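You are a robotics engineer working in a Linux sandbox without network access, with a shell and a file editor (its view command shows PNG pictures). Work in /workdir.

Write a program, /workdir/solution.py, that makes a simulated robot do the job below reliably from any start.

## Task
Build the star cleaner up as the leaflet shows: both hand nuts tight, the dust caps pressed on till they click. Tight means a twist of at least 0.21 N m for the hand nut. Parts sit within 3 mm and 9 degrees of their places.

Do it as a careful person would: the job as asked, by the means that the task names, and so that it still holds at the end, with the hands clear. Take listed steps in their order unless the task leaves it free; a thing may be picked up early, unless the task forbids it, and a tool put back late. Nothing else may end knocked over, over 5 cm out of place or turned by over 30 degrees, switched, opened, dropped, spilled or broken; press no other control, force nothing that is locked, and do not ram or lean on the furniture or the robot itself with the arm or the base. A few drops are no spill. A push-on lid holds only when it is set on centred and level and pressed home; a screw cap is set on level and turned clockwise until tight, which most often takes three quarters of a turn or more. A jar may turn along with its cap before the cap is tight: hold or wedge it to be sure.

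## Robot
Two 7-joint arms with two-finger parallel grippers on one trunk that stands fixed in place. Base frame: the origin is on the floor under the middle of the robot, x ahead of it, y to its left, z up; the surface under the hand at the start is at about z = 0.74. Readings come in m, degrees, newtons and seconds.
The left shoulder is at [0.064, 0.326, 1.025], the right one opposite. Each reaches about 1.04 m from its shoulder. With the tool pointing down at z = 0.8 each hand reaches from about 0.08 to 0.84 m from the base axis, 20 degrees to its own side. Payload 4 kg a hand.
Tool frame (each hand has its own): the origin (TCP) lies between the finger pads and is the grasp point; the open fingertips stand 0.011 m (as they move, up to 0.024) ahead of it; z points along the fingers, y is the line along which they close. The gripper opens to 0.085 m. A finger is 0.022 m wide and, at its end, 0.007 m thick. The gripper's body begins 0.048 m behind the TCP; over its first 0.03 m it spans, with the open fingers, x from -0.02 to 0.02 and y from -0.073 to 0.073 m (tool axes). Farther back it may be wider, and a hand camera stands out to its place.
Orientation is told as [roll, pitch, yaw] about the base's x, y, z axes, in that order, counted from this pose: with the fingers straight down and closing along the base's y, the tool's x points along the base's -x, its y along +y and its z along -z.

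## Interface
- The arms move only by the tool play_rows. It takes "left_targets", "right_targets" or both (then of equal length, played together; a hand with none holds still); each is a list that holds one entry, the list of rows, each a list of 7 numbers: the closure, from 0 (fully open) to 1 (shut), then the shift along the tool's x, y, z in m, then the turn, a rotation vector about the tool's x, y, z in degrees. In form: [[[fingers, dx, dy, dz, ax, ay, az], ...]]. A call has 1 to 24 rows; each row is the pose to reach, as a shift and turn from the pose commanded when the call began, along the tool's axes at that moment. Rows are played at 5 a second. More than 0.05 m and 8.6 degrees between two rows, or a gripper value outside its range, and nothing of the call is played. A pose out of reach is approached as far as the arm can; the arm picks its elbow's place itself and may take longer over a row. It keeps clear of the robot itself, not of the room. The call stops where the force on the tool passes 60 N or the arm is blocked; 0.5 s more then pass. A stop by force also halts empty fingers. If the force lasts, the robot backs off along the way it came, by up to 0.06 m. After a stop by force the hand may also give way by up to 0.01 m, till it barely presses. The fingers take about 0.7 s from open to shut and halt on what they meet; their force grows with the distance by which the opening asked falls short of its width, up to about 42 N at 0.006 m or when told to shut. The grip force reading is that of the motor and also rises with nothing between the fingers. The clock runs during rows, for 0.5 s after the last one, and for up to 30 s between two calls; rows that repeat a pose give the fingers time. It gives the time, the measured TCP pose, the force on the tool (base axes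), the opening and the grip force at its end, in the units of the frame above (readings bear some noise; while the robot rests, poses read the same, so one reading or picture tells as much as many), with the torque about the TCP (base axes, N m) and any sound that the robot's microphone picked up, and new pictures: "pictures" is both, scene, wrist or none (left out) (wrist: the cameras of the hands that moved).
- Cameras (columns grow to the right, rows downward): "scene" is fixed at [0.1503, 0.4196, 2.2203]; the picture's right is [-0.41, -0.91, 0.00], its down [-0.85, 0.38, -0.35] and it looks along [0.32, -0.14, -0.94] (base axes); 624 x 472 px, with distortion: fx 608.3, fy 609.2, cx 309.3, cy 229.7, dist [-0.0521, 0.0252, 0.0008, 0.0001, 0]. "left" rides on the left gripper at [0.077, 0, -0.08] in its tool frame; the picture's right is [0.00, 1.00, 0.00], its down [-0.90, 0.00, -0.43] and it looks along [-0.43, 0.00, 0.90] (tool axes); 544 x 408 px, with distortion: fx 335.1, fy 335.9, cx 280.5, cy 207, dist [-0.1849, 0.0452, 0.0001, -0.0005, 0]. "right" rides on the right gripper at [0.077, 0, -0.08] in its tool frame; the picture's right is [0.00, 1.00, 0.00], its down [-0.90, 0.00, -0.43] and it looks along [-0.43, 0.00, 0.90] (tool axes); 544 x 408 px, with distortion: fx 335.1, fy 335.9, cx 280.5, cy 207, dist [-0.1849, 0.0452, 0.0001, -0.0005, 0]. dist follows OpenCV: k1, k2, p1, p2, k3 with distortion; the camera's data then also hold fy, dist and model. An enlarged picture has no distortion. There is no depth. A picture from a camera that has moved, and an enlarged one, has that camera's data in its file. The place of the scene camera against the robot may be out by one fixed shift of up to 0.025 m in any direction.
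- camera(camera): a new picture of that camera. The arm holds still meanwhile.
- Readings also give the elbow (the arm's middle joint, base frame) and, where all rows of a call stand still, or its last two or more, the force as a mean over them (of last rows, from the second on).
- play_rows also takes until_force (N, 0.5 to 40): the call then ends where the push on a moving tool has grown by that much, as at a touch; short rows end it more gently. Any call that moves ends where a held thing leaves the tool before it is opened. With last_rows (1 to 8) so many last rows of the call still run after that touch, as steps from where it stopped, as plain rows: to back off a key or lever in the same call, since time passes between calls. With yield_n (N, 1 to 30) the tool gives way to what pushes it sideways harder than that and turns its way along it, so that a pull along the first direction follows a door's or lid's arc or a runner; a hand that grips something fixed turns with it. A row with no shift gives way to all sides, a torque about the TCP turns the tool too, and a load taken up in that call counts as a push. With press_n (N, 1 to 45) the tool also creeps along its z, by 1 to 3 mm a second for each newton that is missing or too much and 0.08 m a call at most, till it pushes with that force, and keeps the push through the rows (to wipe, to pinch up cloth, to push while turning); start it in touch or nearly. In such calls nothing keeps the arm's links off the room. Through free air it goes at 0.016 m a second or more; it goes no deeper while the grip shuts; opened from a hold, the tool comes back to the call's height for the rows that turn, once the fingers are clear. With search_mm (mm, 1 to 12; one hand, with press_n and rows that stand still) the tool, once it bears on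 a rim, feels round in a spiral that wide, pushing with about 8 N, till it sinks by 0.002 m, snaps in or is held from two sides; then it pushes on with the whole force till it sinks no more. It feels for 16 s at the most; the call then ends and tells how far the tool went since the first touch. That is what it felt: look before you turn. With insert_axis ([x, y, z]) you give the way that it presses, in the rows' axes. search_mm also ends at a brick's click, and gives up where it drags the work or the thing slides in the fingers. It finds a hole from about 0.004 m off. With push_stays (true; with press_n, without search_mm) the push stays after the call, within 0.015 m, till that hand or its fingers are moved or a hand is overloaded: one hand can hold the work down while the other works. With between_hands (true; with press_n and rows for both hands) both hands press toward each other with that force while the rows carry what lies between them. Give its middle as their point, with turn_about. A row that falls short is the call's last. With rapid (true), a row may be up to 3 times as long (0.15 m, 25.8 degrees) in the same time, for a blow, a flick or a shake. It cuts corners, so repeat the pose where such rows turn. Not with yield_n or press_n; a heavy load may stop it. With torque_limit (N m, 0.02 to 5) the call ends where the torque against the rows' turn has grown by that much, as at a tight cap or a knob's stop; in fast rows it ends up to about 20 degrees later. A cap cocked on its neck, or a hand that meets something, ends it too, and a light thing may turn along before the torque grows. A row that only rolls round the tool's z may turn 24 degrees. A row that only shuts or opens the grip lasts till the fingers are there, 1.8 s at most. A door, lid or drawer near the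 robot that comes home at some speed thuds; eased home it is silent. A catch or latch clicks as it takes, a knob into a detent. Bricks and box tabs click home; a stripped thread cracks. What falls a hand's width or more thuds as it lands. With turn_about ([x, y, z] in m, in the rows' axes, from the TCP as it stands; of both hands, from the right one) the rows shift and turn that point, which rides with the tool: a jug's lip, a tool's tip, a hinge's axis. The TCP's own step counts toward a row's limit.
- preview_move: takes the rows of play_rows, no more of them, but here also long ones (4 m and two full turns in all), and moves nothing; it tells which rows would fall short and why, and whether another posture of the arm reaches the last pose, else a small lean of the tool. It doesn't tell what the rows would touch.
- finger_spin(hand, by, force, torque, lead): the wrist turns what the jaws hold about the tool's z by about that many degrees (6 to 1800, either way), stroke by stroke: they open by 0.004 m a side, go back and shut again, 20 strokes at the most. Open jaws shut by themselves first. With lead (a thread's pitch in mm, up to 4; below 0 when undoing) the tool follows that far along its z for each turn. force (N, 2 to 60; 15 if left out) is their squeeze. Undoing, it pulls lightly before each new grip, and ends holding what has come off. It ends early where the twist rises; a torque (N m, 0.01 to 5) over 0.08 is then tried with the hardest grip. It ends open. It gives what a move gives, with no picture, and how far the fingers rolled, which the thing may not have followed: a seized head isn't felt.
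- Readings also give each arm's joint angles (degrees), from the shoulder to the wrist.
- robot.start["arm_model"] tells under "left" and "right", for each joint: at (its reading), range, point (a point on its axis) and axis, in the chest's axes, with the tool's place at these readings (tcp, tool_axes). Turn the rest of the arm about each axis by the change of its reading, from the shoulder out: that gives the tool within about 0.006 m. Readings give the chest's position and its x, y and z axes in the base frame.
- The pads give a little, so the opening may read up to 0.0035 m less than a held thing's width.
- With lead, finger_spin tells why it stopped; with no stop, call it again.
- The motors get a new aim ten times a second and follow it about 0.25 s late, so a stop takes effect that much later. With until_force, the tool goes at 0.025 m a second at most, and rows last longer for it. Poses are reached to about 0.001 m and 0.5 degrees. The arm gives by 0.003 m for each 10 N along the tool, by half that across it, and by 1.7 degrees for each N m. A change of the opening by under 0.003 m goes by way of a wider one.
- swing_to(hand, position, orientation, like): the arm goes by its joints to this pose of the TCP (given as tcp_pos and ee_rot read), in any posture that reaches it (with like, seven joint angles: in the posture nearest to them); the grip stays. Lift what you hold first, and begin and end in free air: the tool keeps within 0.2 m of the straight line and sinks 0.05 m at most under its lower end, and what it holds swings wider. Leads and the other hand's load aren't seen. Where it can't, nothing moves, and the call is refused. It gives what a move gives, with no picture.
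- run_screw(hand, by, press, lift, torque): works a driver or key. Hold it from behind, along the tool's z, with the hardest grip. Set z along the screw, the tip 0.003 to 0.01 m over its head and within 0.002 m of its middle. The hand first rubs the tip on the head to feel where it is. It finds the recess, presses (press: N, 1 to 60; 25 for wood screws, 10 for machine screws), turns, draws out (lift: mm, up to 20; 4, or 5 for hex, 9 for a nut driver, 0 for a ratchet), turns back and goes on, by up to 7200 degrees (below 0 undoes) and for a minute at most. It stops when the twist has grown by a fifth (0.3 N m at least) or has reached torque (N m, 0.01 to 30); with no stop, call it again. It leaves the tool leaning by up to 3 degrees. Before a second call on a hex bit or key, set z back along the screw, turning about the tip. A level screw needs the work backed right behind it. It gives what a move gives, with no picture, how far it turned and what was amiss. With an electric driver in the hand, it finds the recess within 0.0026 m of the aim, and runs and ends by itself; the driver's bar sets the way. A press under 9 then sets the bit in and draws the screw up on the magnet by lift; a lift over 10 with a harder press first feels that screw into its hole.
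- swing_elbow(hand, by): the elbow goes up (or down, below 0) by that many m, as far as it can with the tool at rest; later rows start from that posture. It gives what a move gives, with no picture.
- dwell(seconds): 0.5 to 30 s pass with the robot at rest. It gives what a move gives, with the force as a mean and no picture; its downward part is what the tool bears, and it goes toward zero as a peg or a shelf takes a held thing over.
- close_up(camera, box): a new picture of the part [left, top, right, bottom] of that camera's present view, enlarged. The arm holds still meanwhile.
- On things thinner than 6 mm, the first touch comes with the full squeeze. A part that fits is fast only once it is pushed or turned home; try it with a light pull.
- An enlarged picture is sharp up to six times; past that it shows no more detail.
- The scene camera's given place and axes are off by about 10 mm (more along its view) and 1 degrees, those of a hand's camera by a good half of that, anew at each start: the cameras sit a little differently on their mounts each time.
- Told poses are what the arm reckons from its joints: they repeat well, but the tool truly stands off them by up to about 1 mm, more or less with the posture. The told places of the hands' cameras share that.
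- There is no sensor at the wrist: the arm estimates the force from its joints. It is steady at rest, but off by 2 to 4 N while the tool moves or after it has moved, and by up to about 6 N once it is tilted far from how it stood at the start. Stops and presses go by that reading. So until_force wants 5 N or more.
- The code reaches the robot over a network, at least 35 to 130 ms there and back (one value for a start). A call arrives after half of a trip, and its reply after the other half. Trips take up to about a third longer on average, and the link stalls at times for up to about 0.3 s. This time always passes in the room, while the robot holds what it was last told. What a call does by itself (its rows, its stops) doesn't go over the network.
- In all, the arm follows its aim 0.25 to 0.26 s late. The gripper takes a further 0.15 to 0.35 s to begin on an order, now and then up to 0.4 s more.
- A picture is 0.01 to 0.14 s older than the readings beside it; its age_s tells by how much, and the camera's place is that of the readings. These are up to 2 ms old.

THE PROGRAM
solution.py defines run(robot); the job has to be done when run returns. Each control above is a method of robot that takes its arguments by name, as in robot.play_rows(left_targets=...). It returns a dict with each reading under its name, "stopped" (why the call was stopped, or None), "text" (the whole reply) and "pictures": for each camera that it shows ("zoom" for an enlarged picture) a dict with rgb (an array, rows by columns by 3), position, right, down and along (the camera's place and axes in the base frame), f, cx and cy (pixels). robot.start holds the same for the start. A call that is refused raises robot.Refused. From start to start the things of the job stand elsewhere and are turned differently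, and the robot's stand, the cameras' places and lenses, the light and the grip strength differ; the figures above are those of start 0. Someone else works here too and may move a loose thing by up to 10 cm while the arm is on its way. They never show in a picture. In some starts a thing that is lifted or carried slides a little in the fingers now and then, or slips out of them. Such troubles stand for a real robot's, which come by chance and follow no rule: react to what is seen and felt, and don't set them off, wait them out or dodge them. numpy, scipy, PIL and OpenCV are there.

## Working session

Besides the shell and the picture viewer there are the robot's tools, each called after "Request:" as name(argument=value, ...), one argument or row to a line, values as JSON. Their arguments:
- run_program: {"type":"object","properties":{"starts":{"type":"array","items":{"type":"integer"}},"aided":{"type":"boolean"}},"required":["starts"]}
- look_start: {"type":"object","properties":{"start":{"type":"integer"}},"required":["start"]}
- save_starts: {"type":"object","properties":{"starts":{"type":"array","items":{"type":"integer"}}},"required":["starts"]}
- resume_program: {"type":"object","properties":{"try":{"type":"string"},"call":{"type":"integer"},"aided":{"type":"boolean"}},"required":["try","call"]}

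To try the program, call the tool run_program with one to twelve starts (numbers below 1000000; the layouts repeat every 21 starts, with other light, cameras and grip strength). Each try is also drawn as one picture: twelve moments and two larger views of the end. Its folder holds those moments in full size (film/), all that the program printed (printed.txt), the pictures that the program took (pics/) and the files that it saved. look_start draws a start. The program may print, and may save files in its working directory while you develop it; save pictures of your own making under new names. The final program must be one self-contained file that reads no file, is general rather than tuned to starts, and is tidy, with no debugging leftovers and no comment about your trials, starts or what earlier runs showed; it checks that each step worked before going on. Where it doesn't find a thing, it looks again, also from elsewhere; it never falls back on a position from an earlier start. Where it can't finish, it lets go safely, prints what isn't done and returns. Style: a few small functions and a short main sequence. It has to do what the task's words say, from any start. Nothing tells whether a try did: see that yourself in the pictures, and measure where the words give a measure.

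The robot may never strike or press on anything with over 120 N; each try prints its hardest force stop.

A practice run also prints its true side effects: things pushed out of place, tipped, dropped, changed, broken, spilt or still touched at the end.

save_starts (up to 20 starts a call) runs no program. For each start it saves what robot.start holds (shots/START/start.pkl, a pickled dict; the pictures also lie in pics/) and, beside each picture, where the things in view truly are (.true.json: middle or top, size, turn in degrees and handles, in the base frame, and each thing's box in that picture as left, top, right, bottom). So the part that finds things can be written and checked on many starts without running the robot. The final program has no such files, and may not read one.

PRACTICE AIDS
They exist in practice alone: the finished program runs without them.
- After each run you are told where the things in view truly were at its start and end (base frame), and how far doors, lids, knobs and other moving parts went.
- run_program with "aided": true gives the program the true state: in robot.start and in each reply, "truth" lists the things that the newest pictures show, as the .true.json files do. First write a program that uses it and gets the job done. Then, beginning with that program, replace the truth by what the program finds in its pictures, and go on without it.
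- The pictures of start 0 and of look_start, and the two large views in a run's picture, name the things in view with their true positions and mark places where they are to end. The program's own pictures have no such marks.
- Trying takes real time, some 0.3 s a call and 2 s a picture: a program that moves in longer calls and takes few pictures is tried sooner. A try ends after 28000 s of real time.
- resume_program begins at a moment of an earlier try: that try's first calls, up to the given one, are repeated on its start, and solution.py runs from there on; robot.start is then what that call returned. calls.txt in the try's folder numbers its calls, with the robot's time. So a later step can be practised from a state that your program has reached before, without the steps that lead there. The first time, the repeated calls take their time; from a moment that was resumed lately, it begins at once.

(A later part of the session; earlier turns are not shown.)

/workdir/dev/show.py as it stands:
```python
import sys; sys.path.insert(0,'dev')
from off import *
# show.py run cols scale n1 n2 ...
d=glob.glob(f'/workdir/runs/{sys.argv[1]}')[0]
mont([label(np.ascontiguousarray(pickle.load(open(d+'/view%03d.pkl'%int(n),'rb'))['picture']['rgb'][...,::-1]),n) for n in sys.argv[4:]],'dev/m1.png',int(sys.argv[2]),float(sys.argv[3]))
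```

Request:
run_program(
  starts=[21,22,23,24,25,26,27,28,29,30,31,46],
)

```text
start 21: the program ran to its end; ended at 1318 s after 456 calls; force stops 0; side effects: none; picture: runs/019_start21/film.png
truly, at the start (base frame, m): orange star wheel middle [0.463, 0.073, 0.747], turned 159.0 degrees; spacer ring middle [0.635, -0.112, 0.747], turned 141.0 degrees; blue star wheel middle [0.704, -0.299, 0.747], turned 157.0 degrees; spacer ring middle [0.496, 0.249, 0.747], turned 98.0 degrees; orange star wheel middle [0.628, 0.305, 0.747], turned 17.0 degrees; spacer ring middle [0.412, 0.192, 0.747], turned 22.0 degrees; blue star wheel middle [0.741, -0.084, 0.747], turned 23.0 degrees; spacer ring middle [0.575, 0.024, 0.747], turned -41.0 degrees; orange star wheel middle [0.566, 0.496, 0.747], turned 8.0 degrees; spacer ring middle [0.738, -0.189, 0.747], turned -17.0 degrees; blue star wheel middle [0.57, -0.341, 0.747], turned -158.0 degrees; spacer ring middle [0.527, -0.031, 0.747], turned 83.0 degrees; bridge bar middle [0.797, 0.485, 0.746], turned -89.0 degrees; hand nut middle [0.748, 0.024, 0.749], turned -96.0 degrees; dust cap middle [0.676, -0.192, 0.749], turned -104.0 degrees; hand nut middle [0.593, -0.216, 0.749], turned 67.0 degrees
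truly, at the end (base frame, m): orange star wheel middle [0.674, 0.113, 0.843], turned 90.0 degrees; blue star wheel middle [0.674, 0.047, 0.829], turned 150.0 degrees; orange star wheel middle [0.674, 0.113, 0.815], turned -90.0 degrees; blue star wheel middle [0.674, 0.047, 0.857], turned 30.0 degrees; orange star wheel middle [0.674, 0.113, 0.787], turned -90.0 degrees; spacer ring middle [0.674, 0.112, 0.857], turned -54.0 degrees; blue star wheel middle [0.674, 0.047, 0.801], turned 150.0 degrees; bridge bar middle [0.674, 0.081, 0.872], turned 90.0 degrees; hand nut middle [0.674, 0.18, 0.887], turned 168.0 degrees; dust cap middle [0.674, 0.113, 0.887], turned -144.0 degrees; hand nut middle [0.674, -0.02, 0.887], turned 125.0 degrees; dust cap middle [0.674, 0.047, 0.887], turned 110.0 degrees

start 22: the program ran to its end; ended at 1201 s after 414 calls; force stops 0; side effects: none; picture: runs/019_start22/film.png
truly, at the start (base frame, m): orange star wheel middle [0.443, 0.196, 0.747], turned -92.0 degrees; spacer ring middle [0.553, 0.089, 0.747], turned -42.0 degrees; blue star wheel middle [0.421, -0.107, 0.747], turned -66.0 degrees; spacer ring middle [0.787, -0.047, 0.747], turned -108.0 degrees; orange star wheel middle [0.608, 0.192, 0.747], turned -51.0 degrees; spacer ring middle [0.518, -0.075, 0.747], turned -161.0 degrees; blue star wheel middle [0.571, -0.226, 0.747], turned -56.0 degrees; spacer ring middle [0.573, 0.028, 0.747], turned 55.0 degrees; orange star wheel middle [0.636, 0.327, 0.747], turned 67.0 degrees; spacer ring middle [0.409, 0.04, 0.747], turned -34.0 degrees; blue star wheel middle [0.699, -0.308, 0.747], turned -11.0 degrees; spacer ring middle [0.453, -0.274, 0.747], turned 53.0 degrees; bridge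 bar middle [0.882, 0.324, 0.746], turned 109.0 degrees; hand nut middle [0.768, -0.168, 0.749], turned -58.0 degrees; dust cap middle [0.792, -0.346, 0.749], turned 20.0 degrees; hand nut middle [0.519, -0.367, 0.749], turned -99.0 degrees
truly, at the end (base frame, m): orange star wheel middle [0.674, 0.013, 0.815], turned -149.0 degrees; blue star wheel middle [0.674, -0.053, 0.857], turned -30.0 degrees; spacer ring middle [0.674, 0.013, 0.857], turned -49.0 degrees; orange star wheel middle [0.674, 0.013, 0.843], turned -150.0 degrees; blue star wheel middle [0.674, -0.053, 0.829], turned 30.0 degrees; orange star wheel middle [0.674, 0.013, 0.787], turned -30.0 degrees; blue star wheel middle [0.674, -0.053, 0.801], turned 90.0 degrees; bridge bar middle [0.675, -0.02, 0.872], turned -90.0 degrees; hand nut middle [0.674, -0.12, 0.887], turned -9.0 degrees; dust cap middle [0.674, -0.053, 0.887], turned 110.0 degrees; hand nut middle [0.674, 0.08, 0.887], turned -144.0 degrees; dust cap middle [0.674, 0.013, 0.887], turned -45.0 degrees

start 23: the program ran to its end; ended at 1265 s after 433 calls; force stops 0; side effects: none; picture: runs/019_start23/film.png
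truly, at the start (base frame, m): orange star wheel middle [0.538, 0.097, 0.747], turned 0.0 degrees; spacer ring middle [0.536, -0.014, 0.747], turned -36.0 degrees; blue star wheel middle [0.509, -0.286, 0.747], turned 99.0 degrees; spacer ring middle [0.413, -0.011, 0.747], turned 123.0 degrees; orange star wheel middle [0.384, 0.079, 0.747], turned 103.0 degrees; spacer ring middle [0.368, 0.217, 0.747], turned -37.0 degrees; blue star wheel middle [0.634, -0.22, 0.747], turned -4.0 degrees; spacer ring middle [0.408, -0.115, 0.747], turned -137.0 degrees; orange star wheel middle [0.549, 0.264, 0.747], turned 1.0 degrees; spacer ring middle [0.728, -0.214, 0.747], turned 141.0 degrees; blue star wheel middle [0.65, -0.499, 0.747], turned 163.0 degrees; spacer ring middle [0.782, 0.023, 0.747], turned -72.0 degrees; bridge bar middle [0.789, 0.374, 0.746], turned -114.0 degrees; hand nut middle [0.863, -0.325, 0.749], turned -48.0 degrees; dust cap middle [0.776, -0.504, 0.749], turned 114.0 degrees; hand nut middle [0.628, -0.311, 0.749], turned -140.0 degrees
truly, at the end (base frame, m): orange star wheel middle [0.674, 0.013, 0.815], turned -90.0 degrees; blue star wheel middle [0.674, -0.052, 0.829], turned 150.0 degrees; orange star wheel middle [0.674, 0.013, 0.843], turned 31.0 degrees; blue star wheel middle [0.674, -0.052, 0.857], turned 89.0 degrees; orange star wheel middle [0.674, 0.013, 0.787], turned -90.0 degrees; blue star wheel middle [0.674, -0.053, 0.801], turned -90.0 degrees; bridge bar middle [0.675, -0.02, 0.872], turned -90.0 degrees; hand nut middle [0.674, -0.12, 0.887], turned -8.0 degrees; dust cap middle [0.674, -0.053, 0.887], turned -139.0 degrees; hand nut middle [0.674, 0.08, 0.887], turned 171.0 degrees; dust cap middle [0.674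, 0.013, 0.887], turned 56.0 degrees

start 24: the program ran to its end; ended at 1195 s after 413 calls; force stops 0; side effects: none; picture: runs/019_start24/film.png
truly, at the start (base frame, m): orange star wheel middle [0.49, 0.161, 0.747], turned -18.0 degrees; spacer ring middle [0.567, -0.181, 0.747], turned 56.0 degrees; blue star wheel middle [0.581, -0.42, 0.747], turned 66.0 degrees; spacer ring middle [0.706, 0.104, 0.747], turned 136.0 degrees; orange star wheel middle [0.451, 0.005, 0.747], turned -82.0 degrees; spacer ring middle [0.773, -0.08, 0.747], turned 25.0 degrees; blue star wheel middle [0.332, -0.269, 0.747], turned -110.0 degrees; spacer ring middle [0.397, -0.146, 0.747], turned -116.0 degrees; orange star wheel middle [0.606, 0.328, 0.747], turned 172.0 degrees; spacer ring middle [0.549, -0.12, 0.747], turned 17.0 degrees; blue star wheel middle [0.718, -0.352, 0.747], turned 36.0 degrees; spacer ring middle [0.538, 0.052, 0.747], turned -52.0 degrees; bridge bar middle [0.792, 0.252, 0.746], turned -50.0 degrees; hand nut middle [0.592, -0.064, 0.749], turned 134.0 degrees; dust cap middle [0.687, -0.482, 0.749], turned 66.0 degrees; hand nut middle [0.793, -0.493, 0.749], turned -170.0 degrees
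truly, at the end (base frame, m): orange star wheel middle [0.674, -0.037, 0.815], turned 30.0 degrees; blue star wheel middle [0.674, -0.103, 0.801], turned 149.0 degrees; orange star wheel middle [0.674, -0.037, 0.787], turned -30.0 degrees; blue star wheel middle [0.674, -0.103, 0.857], turned -30.0 degrees; orange star wheel middle [0.674, -0.037, 0.843], turned -151.0 degrees; blue star wheel middle [0.674, -0.103, 0.829], turned 150.0 degrees; bridge bar middle [0.674, -0.069, 0.872], turned 90.0 degrees; hand nut middle [0.674, 0.03, 0.887], turned -146.0 degrees; dust cap middle [0.674, -0.037, 0.887], turned 170.0 degrees; hand nut middle [0.674, -0.17, 0.887], turned -98.0 degrees; dust cap middle [0.674, -0.103, 0.887], turned -17.0 degrees

start 25: the program ran to its end; ended at 1257 s after 438 calls; force stops 0; side effects: none; picture: runs/019_start25/film.png
truly, at the start (base frame, m): orange star wheel middle [0.506, 0.405, 0.747], turned -103.0 degrees; spacer ring middle [0.517, 0.096, 0.747], turned 129.0 degrees; blue star wheel middle [0.448, -0.116, 0.747], turned 27.0 degrees; spacer ring middle [0.587, 0.207, 0.747], turned -24.0 degrees; orange star wheel middle [0.897, 0.374, 0.747], turned -64.0 degrees; spacer ring middle [0.614, 0.277, 0.747], turned 101.0 degrees; blue star wheel middle [0.602, -0.155, 0.747], turned 99.0 degrees; spacer ring middle [0.722, 0.254, 0.747], turned -129.0 degrees; orange star wheel middle [0.484, 0.195, 0.747], turned -174.0 degrees; spacer ring middle [0.415, 0.039, 0.747], turned -92.0 degrees; blue star wheel middle [0.597, -0.285, 0.747], turned 18.0 degrees; spacer ring middle [0.546, -0.039, 0.747], turned -139.0 degrees; bridge bar middle [0.717, 0.404, 0.746], turned -114.0 degrees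; hand nut middle [0.494, -0.239, 0.749], turned -97.0 degrees; dust cap middle [0.853, -0.205, 0.749], turned -77.0 degrees; hand nut middle [0.857, -0.305, 0.749], turned 164.0 degrees
truly, at the end (base frame, m): orange star wheel middle [0.674, 0.113, 0.815], turned -30.0 degrees; blue star wheel middle [0.674, 0.047, 0.801], turned -30.0 degrees; spacer ring middle [0.674, 0.112, 0.857], turned -145.0 degrees; orange star wheel middle [0.674, 0.113, 0.843], turned -150.0 degrees; blue star wheel middle [0.674, 0.047, 0.829], turned 30.0 degrees; orange star wheel middle [0.674, 0.113, 0.787], turned 90.0 degrees; blue star wheel middle [0.674, 0.047, 0.857], turned -30.0 degrees; bridge bar middle [0.674, 0.08, 0.872], turned 90.0 degrees; hand nut middle [0.674, 0.18, 0.887], turned -146.0 degrees; dust cap middle [0.674, 0.047, 0.887], turned -137.0 degrees; hand nut middle [0.674, -0.02, 0.887], turned -144.0 degrees; dust cap middle [0.674, 0.113, 0.887], turned -118.0 degrees

start 26: the program ran to its end; ended at 1143 s after 389 calls; force stops 0; side effects: none; picture: runs/019_start26/film.png
truly, at the start (base frame, m): orange star wheel middle [0.511, 0.49, 0.747], turned 89.0 degrees; spacer ring middle [0.505, 0.253, 0.747], turned -102.0 degrees; blue star wheel middle [0.41, 0.048, 0.747], turned -158.0 degrees; spacer ring middle [0.438, 0.378, 0.747], turned 51.0 degrees; orange star wheel middle [0.68, 0.463, 0.747], turned -73.0 degrees; spacer ring middle [0.597, -0.066, 0.747], turned -121.0 degrees; blue star wheel middle [0.544, 0.138, 0.747], turned -73.0 degrees; spacer ring middle [0.564, 0.251, 0.747], turned -22.0 degrees; orange star wheel middle [0.58, 0.699, 0.747], turned 55.0 degrees; spacer ring middle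 [0.765, 0.31, 0.747], turned 142.0 degrees; blue star wheel middle [0.637, -0.187, 0.747], turned -21.0 degrees; spacer ring middle [0.544, 0.405, 0.747], turned -60.0 degrees; bridge bar middle [0.788, 0.628, 0.746], turned -3.0 degrees; hand nut middle [0.687, 0.009, 0.749], turned -124.0 degrees; dust cap middle [0.761, -0.116, 0.749], turned -50.0 degrees; hand nut middle [0.76, 0.147, 0.749], turned -171.0 degrees
truly, at the end (base frame, m): orange star wheel middle [0.674, 0.313, 0.815], turned -30.0 degrees; blue star wheel middle [0.674, 0.247, 0.829], turned 150.0 degrees; orange star wheel middle [0.674, 0.313, 0.843], turned 90.0 degrees; blue star wheel middle [0.674, 0.248, 0.801], turned -150.0 degrees; orange star wheel middle [0.674, 0.313, 0.787], turned -90.0 degrees; blue star wheel middle [0.674, 0.247, 0.857], turned -90.0 degrees; bridge bar middle [0.674, 0.281, 0.872], turned -90.0 degrees; hand nut middle [0.674, 0.18, 0.887], turned 126.0 degrees; dust cap middle [0.674, 0.247, 0.887], turned -99.0 degrees; hand nut middle [0.674, 0.38, 0.887], turned 83.0 degrees; dust cap middle [0.674, 0.313, 0.887], turned -175.0 degrees; keeper bar middle [0.539, -0.585, 0.745], turned -90.0 degrees; keeper bar middle [0.539, -0.64, 0.745], turned -90.0 degrees

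start 27: the program ran to its end; ended at 1165 s after 397 calls; force stops 0; side effects: none; picture: runs/019_start27/film.png
truly, at the start (base frame, m): orange star wheel middle [0.506, 0.109, 0.747], turned -165.0 degrees; spacer ring middle [0.557, -0.262, 0.747], turned 119.0 degrees; blue star wheel middle [0.541, -0.08, 0.747], turned 141.0 degrees; spacer ring middle [0.622, 0.175, 0.747], turned -20.0 degrees; orange star wheel middle [0.641, 0.062, 0.747], turned 107.0 degrees; spacer ring middle [0.526, -0.183, 0.747], turned 62.0 degrees; blue star wheel middle [0.647, -0.334, 0.747], turned 170.0 degrees; spacer ring middle [0.785, -0.262, 0.747], turned 151.0 degrees; orange star wheel middle [0.58, 0.275, 0.747], turned -31.0 degrees; spacer ring middle [0.774, -0.105, 0.747], turned -130.0 degrees; blue star wheel middle [0.328, -0.31, 0.747], turned 69.0 degrees; spacer ring middle [0.399, 0.028, 0.747], turned -30.0 degrees; bridge bar middle [0.762, 0.137, 0.746], turned 77.0 degrees; hand nut middle [0.629, -0.485, 0.749], turned -8.0 degrees; dust cap middle [0.66, -0.539, 0.749], turned -168.0 degrees; hand nut middle [0.742, -0.396, 0.749], turned 140.0 degrees
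truly, at the end (base frame, m): orange star wheel middle [0.674, -0.087, 0.787], turned -90.0 degrees; blue star wheel middle [0.674, -0.153, 0.857], turned 150.0 degrees; orange star wheel middle [0.674, -0.087, 0.815], turned 91.0 degrees; blue star wheel middle [0.674, -0.153, 0.801], turned -90.0 degrees; orange star wheel middle [0.674, -0.087, 0.843], turned 30.0 degrees; blue star wheel middle [0.674, -0.153, 0.829], turned 151.0 degrees; bridge bar middle [0.674, -0.12, 0.872], turned -90.0 degrees; hand nut middle [0.674, -0.02, 0.887], turned 78.0 degrees; dust cap middle [0.674, -0.087, 0.887], turned -56.0 degrees; hand nut middle [0.674, -0.22, 0.887], turned -147.0 degrees; dust cap middle [0.674, -0.153, 0.887], turned 112.0 degrees

start 28: the program ran to its end; ended at 1285 s after 440 calls; force stops 0; side effects: none; picture: runs/019_start28/film.png
truly, at the start (base frame, m): orange star wheel middle [0.517, 0.132, 0.747], turned -102.0 degrees; spacer ring middle [0.427, 0.034, 0.747], turned 131.0 degrees; blue star wheel middle [0.355, -0.269, 0.747], turned 147.0 degrees; spacer ring middle [0.513, -0.101, 0.747], turned -40.0 degrees; orange star wheel middle [0.662, 0.116, 0.747], turned -20.0 degrees; spacer ring middle [0.511, -0.042, 0.747], turned 43.0 degrees; blue star wheel middle [0.611, -0.295, 0.747], turned 44.0 degrees; spacer ring middle [0.584, -0.117, 0.747], turned -54.0 degrees; orange star wheel middle [0.532, 0.338, 0.747], turned 88.0 degrees; spacer ring middle [0.428, -0.025, 0.747], turned -176.0 degrees; blue star wheel middle [0.523, -0.489, 0.747], turned -10.0 degrees; spacer ring middle [0.771, -0.02, 0.747], turned -34.0 degrees; bridge bar middle [0.722, 0.305, 0.746], turned 111.0 degrees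; hand nut middle [0.719, -0.548, 0.749], turned -163.0 degrees; dust cap middle [0.78, -0.163, 0.749], turned -42.0 degrees; hand nut middle [0.747, -0.312, 0.749], turned 2.0 degrees
truly, at the end (base frame, m): orange star wheel middle [0.674, -0.037, 0.787], turned -30.0 degrees; blue star wheel middle [0.674, -0.103, 0.857], turned -150.0 degrees; orange star wheel middle [0.674, -0.037, 0.843], turned -90.0 degrees; blue star wheel middle [0.674, -0.103, 0.829], turned 150.0 degrees; orange star wheel middle [0.674, -0.037, 0.815], turned 90.0 degrees; blue star wheel middle [0.674, -0.103, 0.801], turned 90.0 degrees; bridge bar middle [0.674, -0.07, 0.872], turned -90.0 degrees; hand nut middle [0.674, 0.03, 0.887], turned 167.0 degrees; dust cap middle [0.674, -0.037, 0.887], turned 36.0 degrees; hand nut middle [0.674, -0.17, 0.887], turned 77.0 degrees; dust cap middle [0.674, -0.103, 0.887], turned 56.0 degrees

start 29: the program ran to its end; ended at 1182 s after 398 calls; force stops 0; side effects: none; picture: runs/019_start29/film.png
truly, at the start (base frame, m): orange star wheel middle [0.491, 0.17, 0.747], turned -78.0 degrees; spacer ring middle [0.387, -0.182, 0.747], turned -145.0 degrees; blue star wheel middle [0.502, -0.392, 0.747], turned 150.0 degrees; spacer ring middle [0.381, -0.097, 0.747], turned 20.0 degrees; orange star wheel middle [0.639, 0.282, 0.747], turned -152.0 degrees; spacer ring middle [0.512, -0.09, 0.747], turned 172.0 degrees; blue star wheel middle [0.674, -0.261, 0.747], turned -59.0 degrees; spacer ring middle [0.579, -0.201, 0.747], turned -67.0 degrees; orange star wheel middle [0.517, 0.331, 0.747], turned 85.0 degrees; spacer ring middle [0.454, -0.045, 0.747], turned -133.0 degrees; blue star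 wheel middle [0.645, -0.411, 0.747], turned 83.0 degrees; spacer ring middle [0.585, 0.105, 0.747], turned -27.0 degrees; bridge bar middle [0.767, 0.297, 0.746], turned -89.0 degrees; hand nut middle [0.56, 0.005, 0.749], turned -80.0 degrees; dust cap middle [0.774, -0.243, 0.749], turned -90.0 degrees; hand nut middle [0.913, -0.315, 0.749], turned -85.0 degrees
truly, at the end (base frame, m): orange star wheel middle [0.674, 0.013, 0.843], turned -150.0 degrees; blue star wheel middle [0.674, -0.053, 0.829], turned -90.0 degrees; orange star wheel middle [0.674, 0.013, 0.815], turned 150.0 degrees; blue star wheel middle [0.674, -0.053, 0.857], turned 30.0 degrees; orange star wheel middle [0.674, 0.013, 0.787], turned 30.0 degrees; blue star wheel middle [0.674, -0.053, 0.801], turned -150.0 degrees; bridge bar middle [0.674, -0.019, 0.872], turned 90.0 degrees; hand nut middle [0.674, 0.08, 0.887], turned -56.0 degrees; dust cap middle [0.674, -0.053, 0.887], turned 0.0 degrees; hand nut middle [0.674, -0.12, 0.887], turned -10.0 degrees; dust cap middle [0.674, 0.013, 0.887], turned 119.0 degrees

start 30: the program ran to its end; ended at 1221 s after 436 calls; force stops 0; side effects: none; picture: runs/019_start30/film.png
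truly, at the start (base frame, m): orange star wheel middle [0.532, 0.169, 0.747], turned -90.0 degrees; spacer ring middle [0.772, 0.003, 0.747], turned 143.0 degrees; blue star wheel middle [0.554, -0.186, 0.747], turned -23.0 degrees; spacer ring middle [0.557, 0.019, 0.747], turned -140.0 degrees; orange star wheel middle [0.709, 0.123, 0.747], turned -33.0 degrees; spacer ring middle [0.559, -0.098, 0.747], turned 180.0 degrees; blue star wheel middle [0.714, -0.267, 0.747], turned 90.0 degrees; spacer ring middle [0.342, 0.119, 0.747], turned -45.0 degrees; orange star wheel middle [0.465, 0.288, 0.747], turned -110.0 degrees; spacer ring middle [0.429, -0.097, 0.747], turned -49.0 degrees; blue star wheel middle [0.503, -0.507, 0.747], turned -1.0 degrees; spacer ring middle [0.49, -0.034, 0.747], turned -82.0 degrees; bridge bar middle [0.9, 0.286, 0.746], turned -104.0 degrees; hand nut middle [0.69, -0.377, 0.749], turned 34.0 degrees; dust cap middle [0.751, -0.124, 0.749], turned 28.0 degrees; hand nut middle [0.627, -0.458, 0.749], turned 174.0 degrees
truly, at the end (base frame, m): orange star wheel middle [0.674, -0.037, 0.787], turned -30.0 degrees; blue star wheel middle [0.674, -0.103, 0.857], turned 91.0 degrees; orange star wheel middle [0.674, -0.036, 0.843], turned 30.0 degrees; blue star wheel middle [0.674, -0.102, 0.829], turned 150.0 degrees; orange star wheel middle [0.674, -0.037, 0.815], turned -89.0 degrees; blue star wheel middle [0.674, -0.103, 0.801], turned 90.0 degrees; bridge bar middle [0.674, -0.07, 0.872], turned -90.0 degrees; hand nut middle [0.674, 0.03, 0.887], turned 36.0 degrees; dust cap middle [0.674, -0.037, 0.887], turned 119.0 degrees; hand nut middle [0.674, -0.17, 0.887], turned -100.0 degrees; dust cap middle [0.674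, -0.103, 0.887], turned -36.0 degrees

start 31: the program ran to its end; ended at 1237 s after 429 calls; force stops 0; side effects: none; picture: runs/019_start31/film.png
truly, at the start (base frame, m): orange star wheel middle [0.451, 0.007, 0.747], turned 177.0 degrees; spacer ring middle [0.567, 0.055, 0.747], turned -16.0 degrees; blue star wheel middle [0.547, -0.329, 0.747], turned -97.0 degrees; spacer ring middle [0.423, -0.173, 0.747], turned -139.0 degrees; orange star wheel middle [0.575, 0.142, 0.747], turned 2.0 degrees; spacer ring middle [0.536, -0.015, 0.747], turned 65.0 degrees; blue star wheel middle [0.549, -0.195, 0.747], turned -176.0 degrees; spacer ring middle [0.544, -0.426, 0.747], turned -172.0 degrees; orange star wheel middle [0.677, 0.261, 0.747], turned 75.0 degrees; spacer ring middle [0.572, -0.069, 0.747], turned 163.0 degrees; blue star wheel middle [0.626, -0.526, 0.747], turned -50.0 degrees; spacer ring middle [0.459, -0.305, 0.747], turned 98.0 degrees; bridge bar middle [0.812, 0.339, 0.746], turned 72.0 degrees; hand nut middle [0.83, -0.281, 0.749], turned -24.0 degrees; dust cap middle [0.669, -0.245, 0.749], turned -131.0 degrees; hand nut middle [0.708, -0.347, 0.749], turned 138.0 degrees
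truly, at the end (base frame, m): orange star wheel middle [0.674, -0.037, 0.787], turned -150.0 degrees; spacer ring middle [0.674, -0.102, 0.843], turned 44.0 degrees; blue star wheel middle [0.674, -0.102, 0.829], turned -30.0 degrees; spacer ring middle [0.674, -0.102, 0.815], turned -66.0 degrees; orange star wheel middle [0.674, -0.037, 0.815], turned 30.0 degrees; spacer ring middle [0.674, -0.036, 0.829], turned 124.0 degrees; blue star wheel middle [0.674, -0.102, 0.857], turned -89.0 degrees; spacer ring middle [0.674, -0.102, 0.787], turned -70.0 degrees; orange star wheel middle [0.674, -0.037, 0.843], turned 90.0 degrees; spacer ring middle [0.674, -0.037, 0.857], turned 112.0 degrees; blue star wheel middle [0.674, -0.102, 0.801], turned 30.0 degrees; bridge bar middle [0.674, -0.069, 0.872], turned 90.0 degrees; dust cap middle [0.674, -0.037, 0.887], turned 5.0 degrees; hand nut middle [0.674, 0.03, 0.887], turned -98.0 degrees

start 46: the program ran to its end; ended at 1245 s after 426 calls; force stops 0; side effects: none; picture: runs/019_start46/film.png
truly, at the start (base frame, m): orange star wheel middle [0.506, 0.405, 0.747], turned -103.0 degrees; spacer ring middle [0.517, 0.097, 0.747], turned 129.0 degrees; blue star wheel middle [0.448, -0.115, 0.747], turned 27.0 degrees; spacer ring middle [0.587, 0.207, 0.747], turned -24.0 degrees; orange star wheel middle [0.897, 0.374, 0.747], turned -64.0 degrees; spacer ring middle [0.614, 0.277, 0.747], turned 101.0 degrees; blue star wheel middle [0.602, -0.155, 0.747], turned 99.0 degrees; spacer ring middle [0.722, 0.254, 0.747], turned -129.0 degrees; orange star wheel middle [0.484, 0.195, 0.747], turned -174.0 degrees; spacer ring middle [0.415, 0.039, 0.747], turned -92.0 degrees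; blue star wheel middle [0.597, -0.284, 0.747], turned 18.0 degrees; spacer ring middle [0.546, -0.039, 0.747], turned -139.0 degrees; bridge bar middle [0.717, 0.404, 0.746], turned -114.0 degrees; hand nut middle [0.494, -0.239, 0.749], turned -97.0 degrees; dust cap middle [0.853, -0.205, 0.749], turned -77.0 degrees; hand nut middle [0.857, -0.305, 0.749], turned 164.0 degrees
truly, at the end (base frame, m): orange star wheel middle [0.674, 0.113, 0.787], turned 150.0 degrees; blue star wheel middle [0.674, 0.047, 0.801], turned -30.0 degrees; orange star wheel middle [0.674, 0.113, 0.843], turned -150.0 degrees; blue star wheel middle [0.674, 0.047, 0.829], turned 30.0 degrees; orange star wheel middle [0.674, 0.113, 0.815], turned 90.0 degrees; blue star wheel middle [0.674, 0.047, 0.857], turned -30.0 degrees; bridge bar middle [0.674, 0.08, 0.872], turned 90.0 degrees; hand nut middle [0.674, 0.18, 0.887], turned -144.0 degrees; dust cap middle [0.674, 0.047, 0.887], turned -138.0 degrees; hand nut middle [0.674, -0.02, 0.887], turned -144.0 degrees; dust cap middle [0.674, 0.113, 0.887], turned -123.0 degrees
```

```bash
cd /workdir; for d in runs/019_start*; do echo "=== $d $(tail -1 $d/log.txt)"; grep -E "Setback|left the|thud|Traceback|Unfinished|> rake" $d/log.txt | sed -e 's/the commanded pose is now the measured one//; s/  */ /g' | cut -c1-190; echo "snaps: $(grep play $d/log.txt | grep -c snap)"; done; grep -h snap runs/019_start*/log.txt | grep play | grep -o "until_force': [0-9]*" | sort | uniq -c
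```

```text
=== runs/019_start21 1317.6 cpu 93.675425152
 204.1 Setback: the fingers did not close on the hand nut.
 607.8 play left False {} ['stopped in row 7 (left hand): the held thing left the tool; '] aim [0.674 0.0469 0.9266] at [ 0.5997 -0.0133 0.938 ] [1.0, 0.3, 0.5] 0.0212 [22.8, 53.3, -27.9, 46
 607.8 Setback: the blue star wheel slipped out of the fingers.
snaps: 2
=== runs/019_start22 1201.3 cpu 85.66871917899999
 560.4 > rake bridge bar[0.8823, 0.3234, 0.74, -70.8729]
snaps: 2
=== runs/019_start23 1265.4 cpu 89.886896317
 417.4 Setback: the fingers did not close on the blue star wheel.
 531.2 play right False {} ['stopped in row 3 (right hand): the held thing left the tool; '] aim [ 0.6728 -0.0533 0.931 ] at [ 0.5611 -0.0802 0.8445] [2.7, 1.9, 3.4] 0.0 [4.5, 52.1, -43.3, 7
 531.2 Setback: the spacer ring slipped out of the fingers.
snaps: 2
=== runs/019_start24 1194.6 cpu 87.972374368
 258.1 Setback: the fingers did not close on the spacer ring.
snaps: 2
=== runs/019_start25 1256.8 cpu 89.69224796099999
 203.2 play left False {} ['stopped in row 18 (left hand): the held thing left the tool; '] aim [0.6726 0.1127 0.9266] at [0.6734 0.1126 0.9297] [-1.7, 0.8, -1.4] 0.0096 [14.1, 54.9, -16.9, 
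 203.2 Setback: the orange star wheel slipped out of the fingers.
 444.1 play left False {} ['stopped in row 2 (left hand): the held thing left the tool; '] aim [0.8584 0.3758 0.77 ] at [0.8589 0.3761 0.7733] [-1.1, 0.9, 1.9] 0.0 [-5.0, 77.4, -5.4, 21.1, 3
 446.7 Setback: the fingers did not close on the orange star wheel.
snaps: 2
=== runs/019_start26 1143.0 cpu 93.581600348
snaps: 2
=== runs/019_start27 1165.3 cpu 97.47802112900001
 197.9 Setback: the fingers did not close on the spacer ring.
1102.6 play right False {} ['stopped in row 9 (right hand): the held thing left the tool; '] aim [ 0.6732 -0.0886 0.9316] at [ 0.6669 -0.3732 0.8356] [1.4, 1.7, -1.1] 0.0 [-6.1, 50.8, -4.0, 
1102.6 Setback: the dust cap slipped out of the fingers.
snaps: 2
=== runs/019_start28 1284.9 cpu 92.905015206
 317.4 Setback: the fingers did not close on the blue star wheel.
snaps: 2
=== runs/019_start29 1181.9 cpu 86.39710401399999
 559.3 play left False {} ['stopped in row 11 (left hand): the held thing left the tool; '] aim [0.56 0.1608 0.8018] at [0.6686 0.2324 0.8023] [-2.4, -0.5, 2.5] 0.0 [-0.3, 56.7, -20.9, 64.6,
 559.3 Setback: the bridge bar slipped out of the fingers.
snaps: 2
=== runs/019_start30 1221.1 cpu 89.646423317
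 192.7 Setback: the fingers did not close on the dust cap.
 612.0 > rake bridge bar[0.8995, 0.287, 0.74, 75.8715]
snaps: 2
=== runs/019_start31 1236.9 cpu 92.582239054
 424.7 Setback: the fingers did not close on the orange star wheel.
 652.5 Setback: the hand nut slipped out of the fingers.
 653.3 play left False {} ['stopped in row 1 (left hand): the held thing left the tool; '] aim [0.36 0.44 1.08] at [ 0.5578 -0.1687 0.7967] [-0.5, 0.8, -3.4] 0.0 [41.6, 72.0, -16.5, 28.5, 15
 682.5 Setback: the hand nut slipped out of the fingers.
 683.2 play left False {} ['stopped in row 1 (left hand): the held thing left the tool; '] aim [0.36 0.44 1.08] at [ 0.5655 -0.1628 0.8024] [0.1, 0.2, 1.2] 0.0 [42.5, 70.7, -7.9, 29.5, 7.7, 
snaps: 2
=== runs/019_start46 1245.3 cpu 89.36217104800001
snaps: 2
     24 until_force': 12
```

View /workdir/runs/019_start31/film.png

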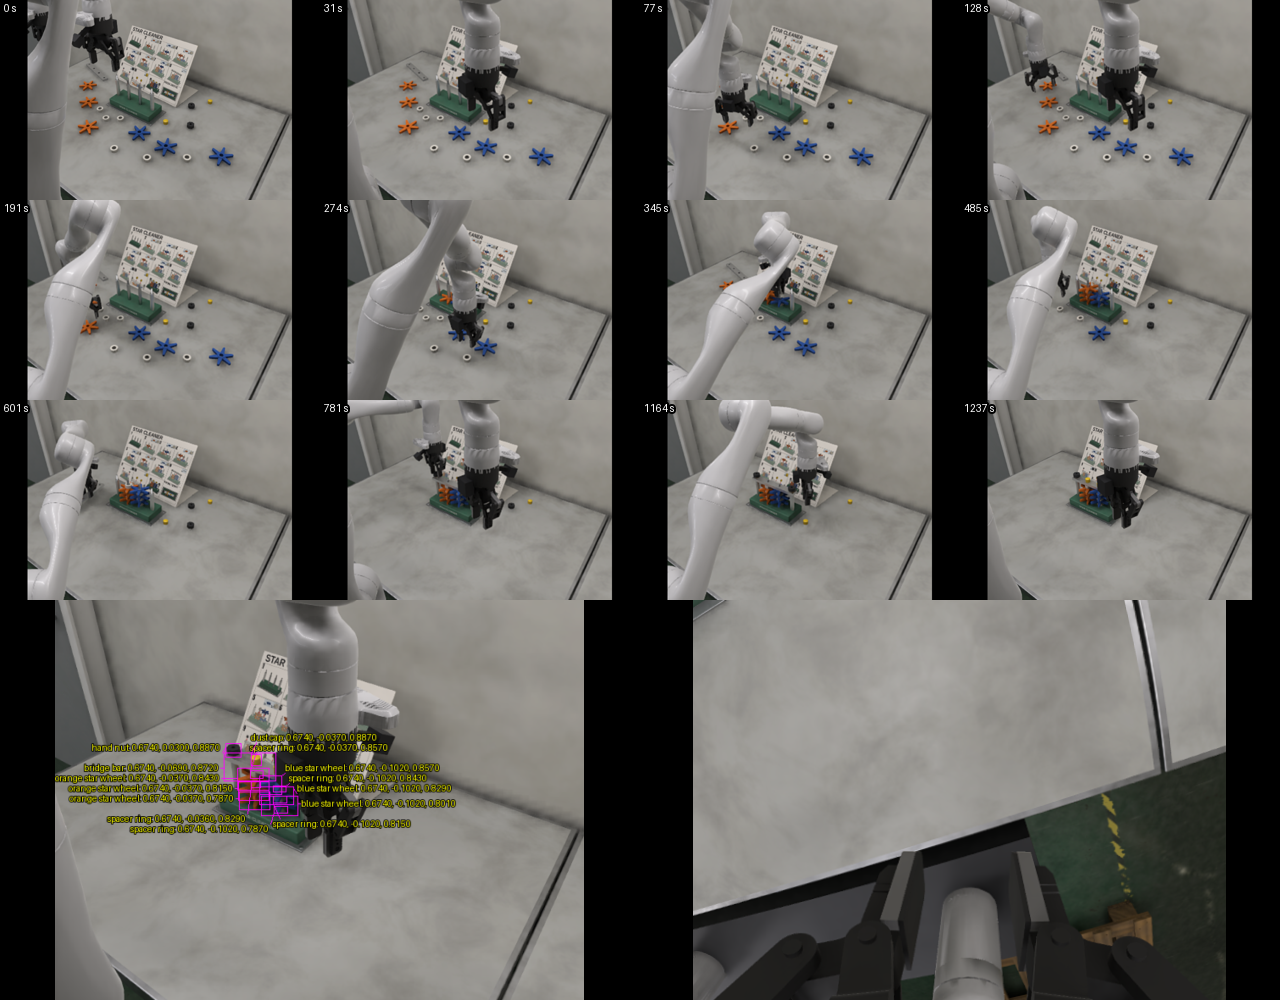

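```bash
cd /workdir && cat > dev/win.sh <<'EOF'
#!/bin/bash
# win.sh RUN_startS from to
awk -v a=$2 -v b=$3 '$1+0>=a && $1+0<=b' /workdir/runs/$1/log.txt | sed -e 's/stopped in row [0-9]* (\w* hand): the force on the tool changed by as much as was asked; the commanded pose now lies on the row.s line, as far along as the tool got/FORCE/g' -e 's/ star wheel//g; s/spacer //g; s/bridge //g; s/hand nut/nut/g; s/dust cap/cap/g; s/  */ /g; s/the commanded pose is now the measured one//; s/\[[-0-9., ]*\]$//' | grep -v "< free_place\|> free_place" | cut -c1-${4:-200}
EOF
chmod +x dev/win.sh; dev/win.sh 019_start25 185 235; echo; dev/win.sh 019_start25 428 475; echo;  dev/win.sh 019_start31 638 712; echo; dev/win.sh 019_start27 1090 1125; echo; dev/win.sh 019_start21 595 625
```

```text
 190.8 view 28 look_again left [0.505 0.405 0.842] [ 0. -0. -163.] 
 198.9 < pick G(left orange[0.5057, 0.4045, 0.74, 16.5259] yaw 197 lean 0 room 0.016 sh (0, 0, 0) sc 0.0198)
 203.2 play left False {} ['stopped in row 18 (left hand): the held thing left the tool; '] aim [0.6726 0.1127 0.9266] at [0.6734 0.1126 0.9297] [-1.7, 0.8, -1.4] 0.0096 
 203.2 Setback: the orange slipped out of the fingers.
 206.4 view 29 overlook left [0.61 0.125 1.045] [ 0. 25. 160.] 
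 206.4 > mount left orange
 206.4 > pick G(left orange[0.4823, 0.1955, 0.74, 6.1041] yaw 186 lean 0 room 0.016 sh (0, 0, 0) sc 0.0194)
 211.6 view 30 look_again left [0.481 0.196 0.843] [ 0. -0. -174.] 
 219.6 < pick G(left orange[0.4829, 0.1946, 0.74, 6.0717] yaw 186 lean 0 room 0.016 sh (0, 0, 0) sc 0.0194)
 223.4 view 31 check_grasp left [0.672 0.114 0.928] [-0. 0. 90.] 
 223.4 inhand orange [ 0.42 0.31 -0.78] -0.07 0.94
 230.8 insert (0, 0, 0) [0.6 0.2 0.1] [-1.2, 0.6, -0.5] False

 428.8 insert (0, 0, 0) [-0.3 0.2 0.2] [-0.6, 0.4, 1.8] False
 433.4 view 53 look_down left [0.672 0.112 0.947] [ 0. 0. 90.] 
 433.4 seated ring [-0.2 -0.3 0.7] 0.0 0.84
 433.4 > mount left orange
 433.4 > pick G(left orange[0.8949, 0.3729, 0.74, -3.5995] yaw 176 lean 15 room 0.012 sh (0.034, 0, 0) sc 0.0121) True
 437.8 view 54 look_again left [0.856 0.376 0.85 ] [ -0. 15. 176.] 
 444.1 play left False {} ['stopped in row 2 (left hand): the held thing left the tool; '] aim [0.8584 0.3758 0.77 ] at [0.8589 0.3761 0.7733] [-1.1, 0.9, 1.9] 0.0 
 446.7 Setback: the fingers did not close on the orange.
 450.0 view 55 overlook left [0.683 0.37 1.045] [ 0. 25. -176.] 
 450.0 > mount left orange
 450.0 > pick G(left orange[0.9046, 0.3611, 0.74, -2.0604] yaw 178 lean 15 room 0.012 sh (0.034, 0, 0) sc 0.0121) True
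 454.2 view 56 look_again left [0.867 0.363 0.85 ] [ -0. 17. 178.] 
 461.9 < pick G(left orange[0.9058, 0.3614, 0.74, -1.9818] yaw 178 lean 15 room 0.012 sh (0.034, 0, 0) sc 0.0121)
 470.3 > pick G(left orange[0.64, 0.4801, 0.74, 14.5132] yaw 195 lean 0 room 0.016 sh (0, 0, 0) sc 0.0200)
 472.9 view 57 look_again left [0.64 0.48 0.842] [ 0. 0. -165.] 

 644.1 view 72 look_again left [ 0.56 -0.171 0.847] [ 0. -0. 108.] 
 652.5 Setback: the nut slipped out of the fingers.
 653.3 play left False {} ['stopped in row 1 (left hand): the held thing left the tool; '] aim [0.36 0.44 1.08] at [ 0.5578 -0.1687 0.7967] [-0.5, 0.8, -3.4] 0.0 
 663.4 view 73 overlook right [ 0.495 -0.182 1.045] [ 0. 25. -161.] 
 663.4 > mount left nut
 663.4 > pick G(left nut[0.5659, -0.1641, 0.74, -6.25] yaw 151 lean 0 room 0.016 sh (0, 0, 0) sc 0.0178)
 674.8 view 74 look_again left [ 0.566 -0.164 0.847] [ 0. 0. 151.] 
 682.5 Setback: the nut slipped out of the fingers.
 683.2 play left False {} ['stopped in row 1 (left hand): the held thing left the tool; '] aim [0.36 0.44 1.08] at [ 0.5655 -0.1628 0.8024] [0.1, 0.2, 1.2] 0.0 
 693.5 view 75 overlook right [ 0.501 -0.174 1.045] [ -0. 25. -161.] 
 693.5 > mount left nut
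 693.5 > pick G(left nut[0.5683, -0.1609, 0.74, -5.625] yaw 17 lean 0 room 0.016 sh (0, 0, 0) sc 0.0170)
 705.9 view 76 look_again left [ 0.568 -0.16 0.847] [-0. 0. 17.] 

1092.6 view 80 look_again right [ 0.661 -0.539 0.847] [ 0. -0. 165.] 
1100.4 < pick G(right cap[0.6601, -0.5408, 0.74, 0.0] yaw 165 lean 0 room 0.016 sh (0, 0, 0) sc 0.0199)
1102.6 play right False {} ['stopped in row 9 (right hand): the held thing left the tool; '] aim [ 0.6732 -0.0886 0.9316] at [ 0.6669 -0.3732 0.8356] [1.4, 1.7, -1.1] 0.0 
1102.6 Setback: the cap slipped out of the fingers.
1105.4 play right False {} [] aim [ 0.601 -0.3705 1.045 ] at [ 0.6004 -0.3738 1.0408] [-0.8, 1.8, -1.8] 0.0 
1106.8 view 81 overlook right [ 0.601 -0.371 1.045] [ 0. 25. 175.] 
1106.8 > mount right cap
1106.8 > pick G(right cap[0.66, -0.5009, 0.74, 0.0] yaw 165 lean 0 room 0.016 sh (0, 0, 0) sc 0.0200)
1112.8 view 82 look_again right [ 0.659 -0.501 0.848] [ 0. -0. 165.] 
1120.0 < pick G(right cap[0.6617, -0.5018, 0.74, 0.0] yaw 165 lean 0 room 0.016 sh (0, 0, 0) sc 0.0200)
1124.2 view 83 check_grasp right [ 0.672 -0.088 0.932] [ -0. 0. -90.] 
1124.2 inhand cap [ 2.69 -0.72 -2.9 ] 0.0 0.97

 597.8 view 64 look_again left [ 0.52 -0.08 0.843] [ -0. 0. 148.] 
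 605.9 < pick G(left blue[0.5204, -0.0799, 0.74, 28.5902] yaw 149 lean 0 room 0.016 sh (0, 0, 0) sc 0.0197)
 607.8 play left False {} ['stopped in row 7 (left hand): the held thing left the tool; '] aim [0.674 0.0469 0.9266] at [ 0.5997 -0.0133 0.938 ] [1.0, 0.3, 0.5] 0.0212 
 607.8 Setback: the blue slipped out of the fingers.
 612.6 play left False {} [] aim [0.36 0.44 1.08] at [0.3581 0.437 1.0779] [0.3, -0.2, 0.8] 0.0 
 618.1 view 65 overlook right [ 0.539 -0.032 1.044] [ 0. 25. -148.] 
 618.1 > mount left blue
 618.1 > pick G(left blue[0.5705, 0.0147, 0.74, 19.4661] yaw 139 lean 0 room 0.016 sh (0, 0, 0) sc 0.0113)
```

```bash
cd /workdir && grep -E "> pick.*orange" runs/019_start25/log.txt | cut -c1-120; grep -E "^ *1[0-9][0-9]\.[0-9] 1[67] " runs/019_start25/log.txt | grep -o "orange[^]]*]"; python3 dev/show.py 019_start25 3 0.85 29 54 56
```

```text
 180.9 > pick  G(left orange star wheel[0.505, 0.4048, 0.74, 16.6911] yaw 197 lean 0 room 0.016 sh (0, 0, 0) sc 0.0198)
 206.4 > pick  G(left orange star wheel[0.4823, 0.1955, 0.74, 6.1041] yaw 186 lean 0 room 0.016 sh (0, 0, 0) sc 0.0194)
 317.5 > pick  G(left orange star wheel[0.7579, 0.2221, 0.74, 1.2907] yaw 181 lean 0 room 0.016 sh (0, 0, 0) sc 0.0156)
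 433.4 > pick  G(left orange star wheel[0.8949, 0.3729, 0.74, -3.5995] yaw 176 lean 15 room 0.012 sh (0.034, 0, 0) sc 0.
 450.0 > pick  G(left orange star wheel[0.9046, 0.3611, 0.74, -2.0604] yaw 178 lean 15 room 0.012 sh (0.034, 0, 0) sc 0.
 470.3 > pick  G(left orange star wheel[0.64, 0.4801, 0.74, 14.5132] yaw 195 lean 0 room 0.016 sh (0, 0, 0) sc 0.0200)
orange star wheel[0.505, 0.4048, 0.74, 16.6911]
orange star wheel[0.4823, 0.1955, 0.74, 6.1041]
orange star wheel[0.8949, 0.3734, 0.74, -3.4915]
```

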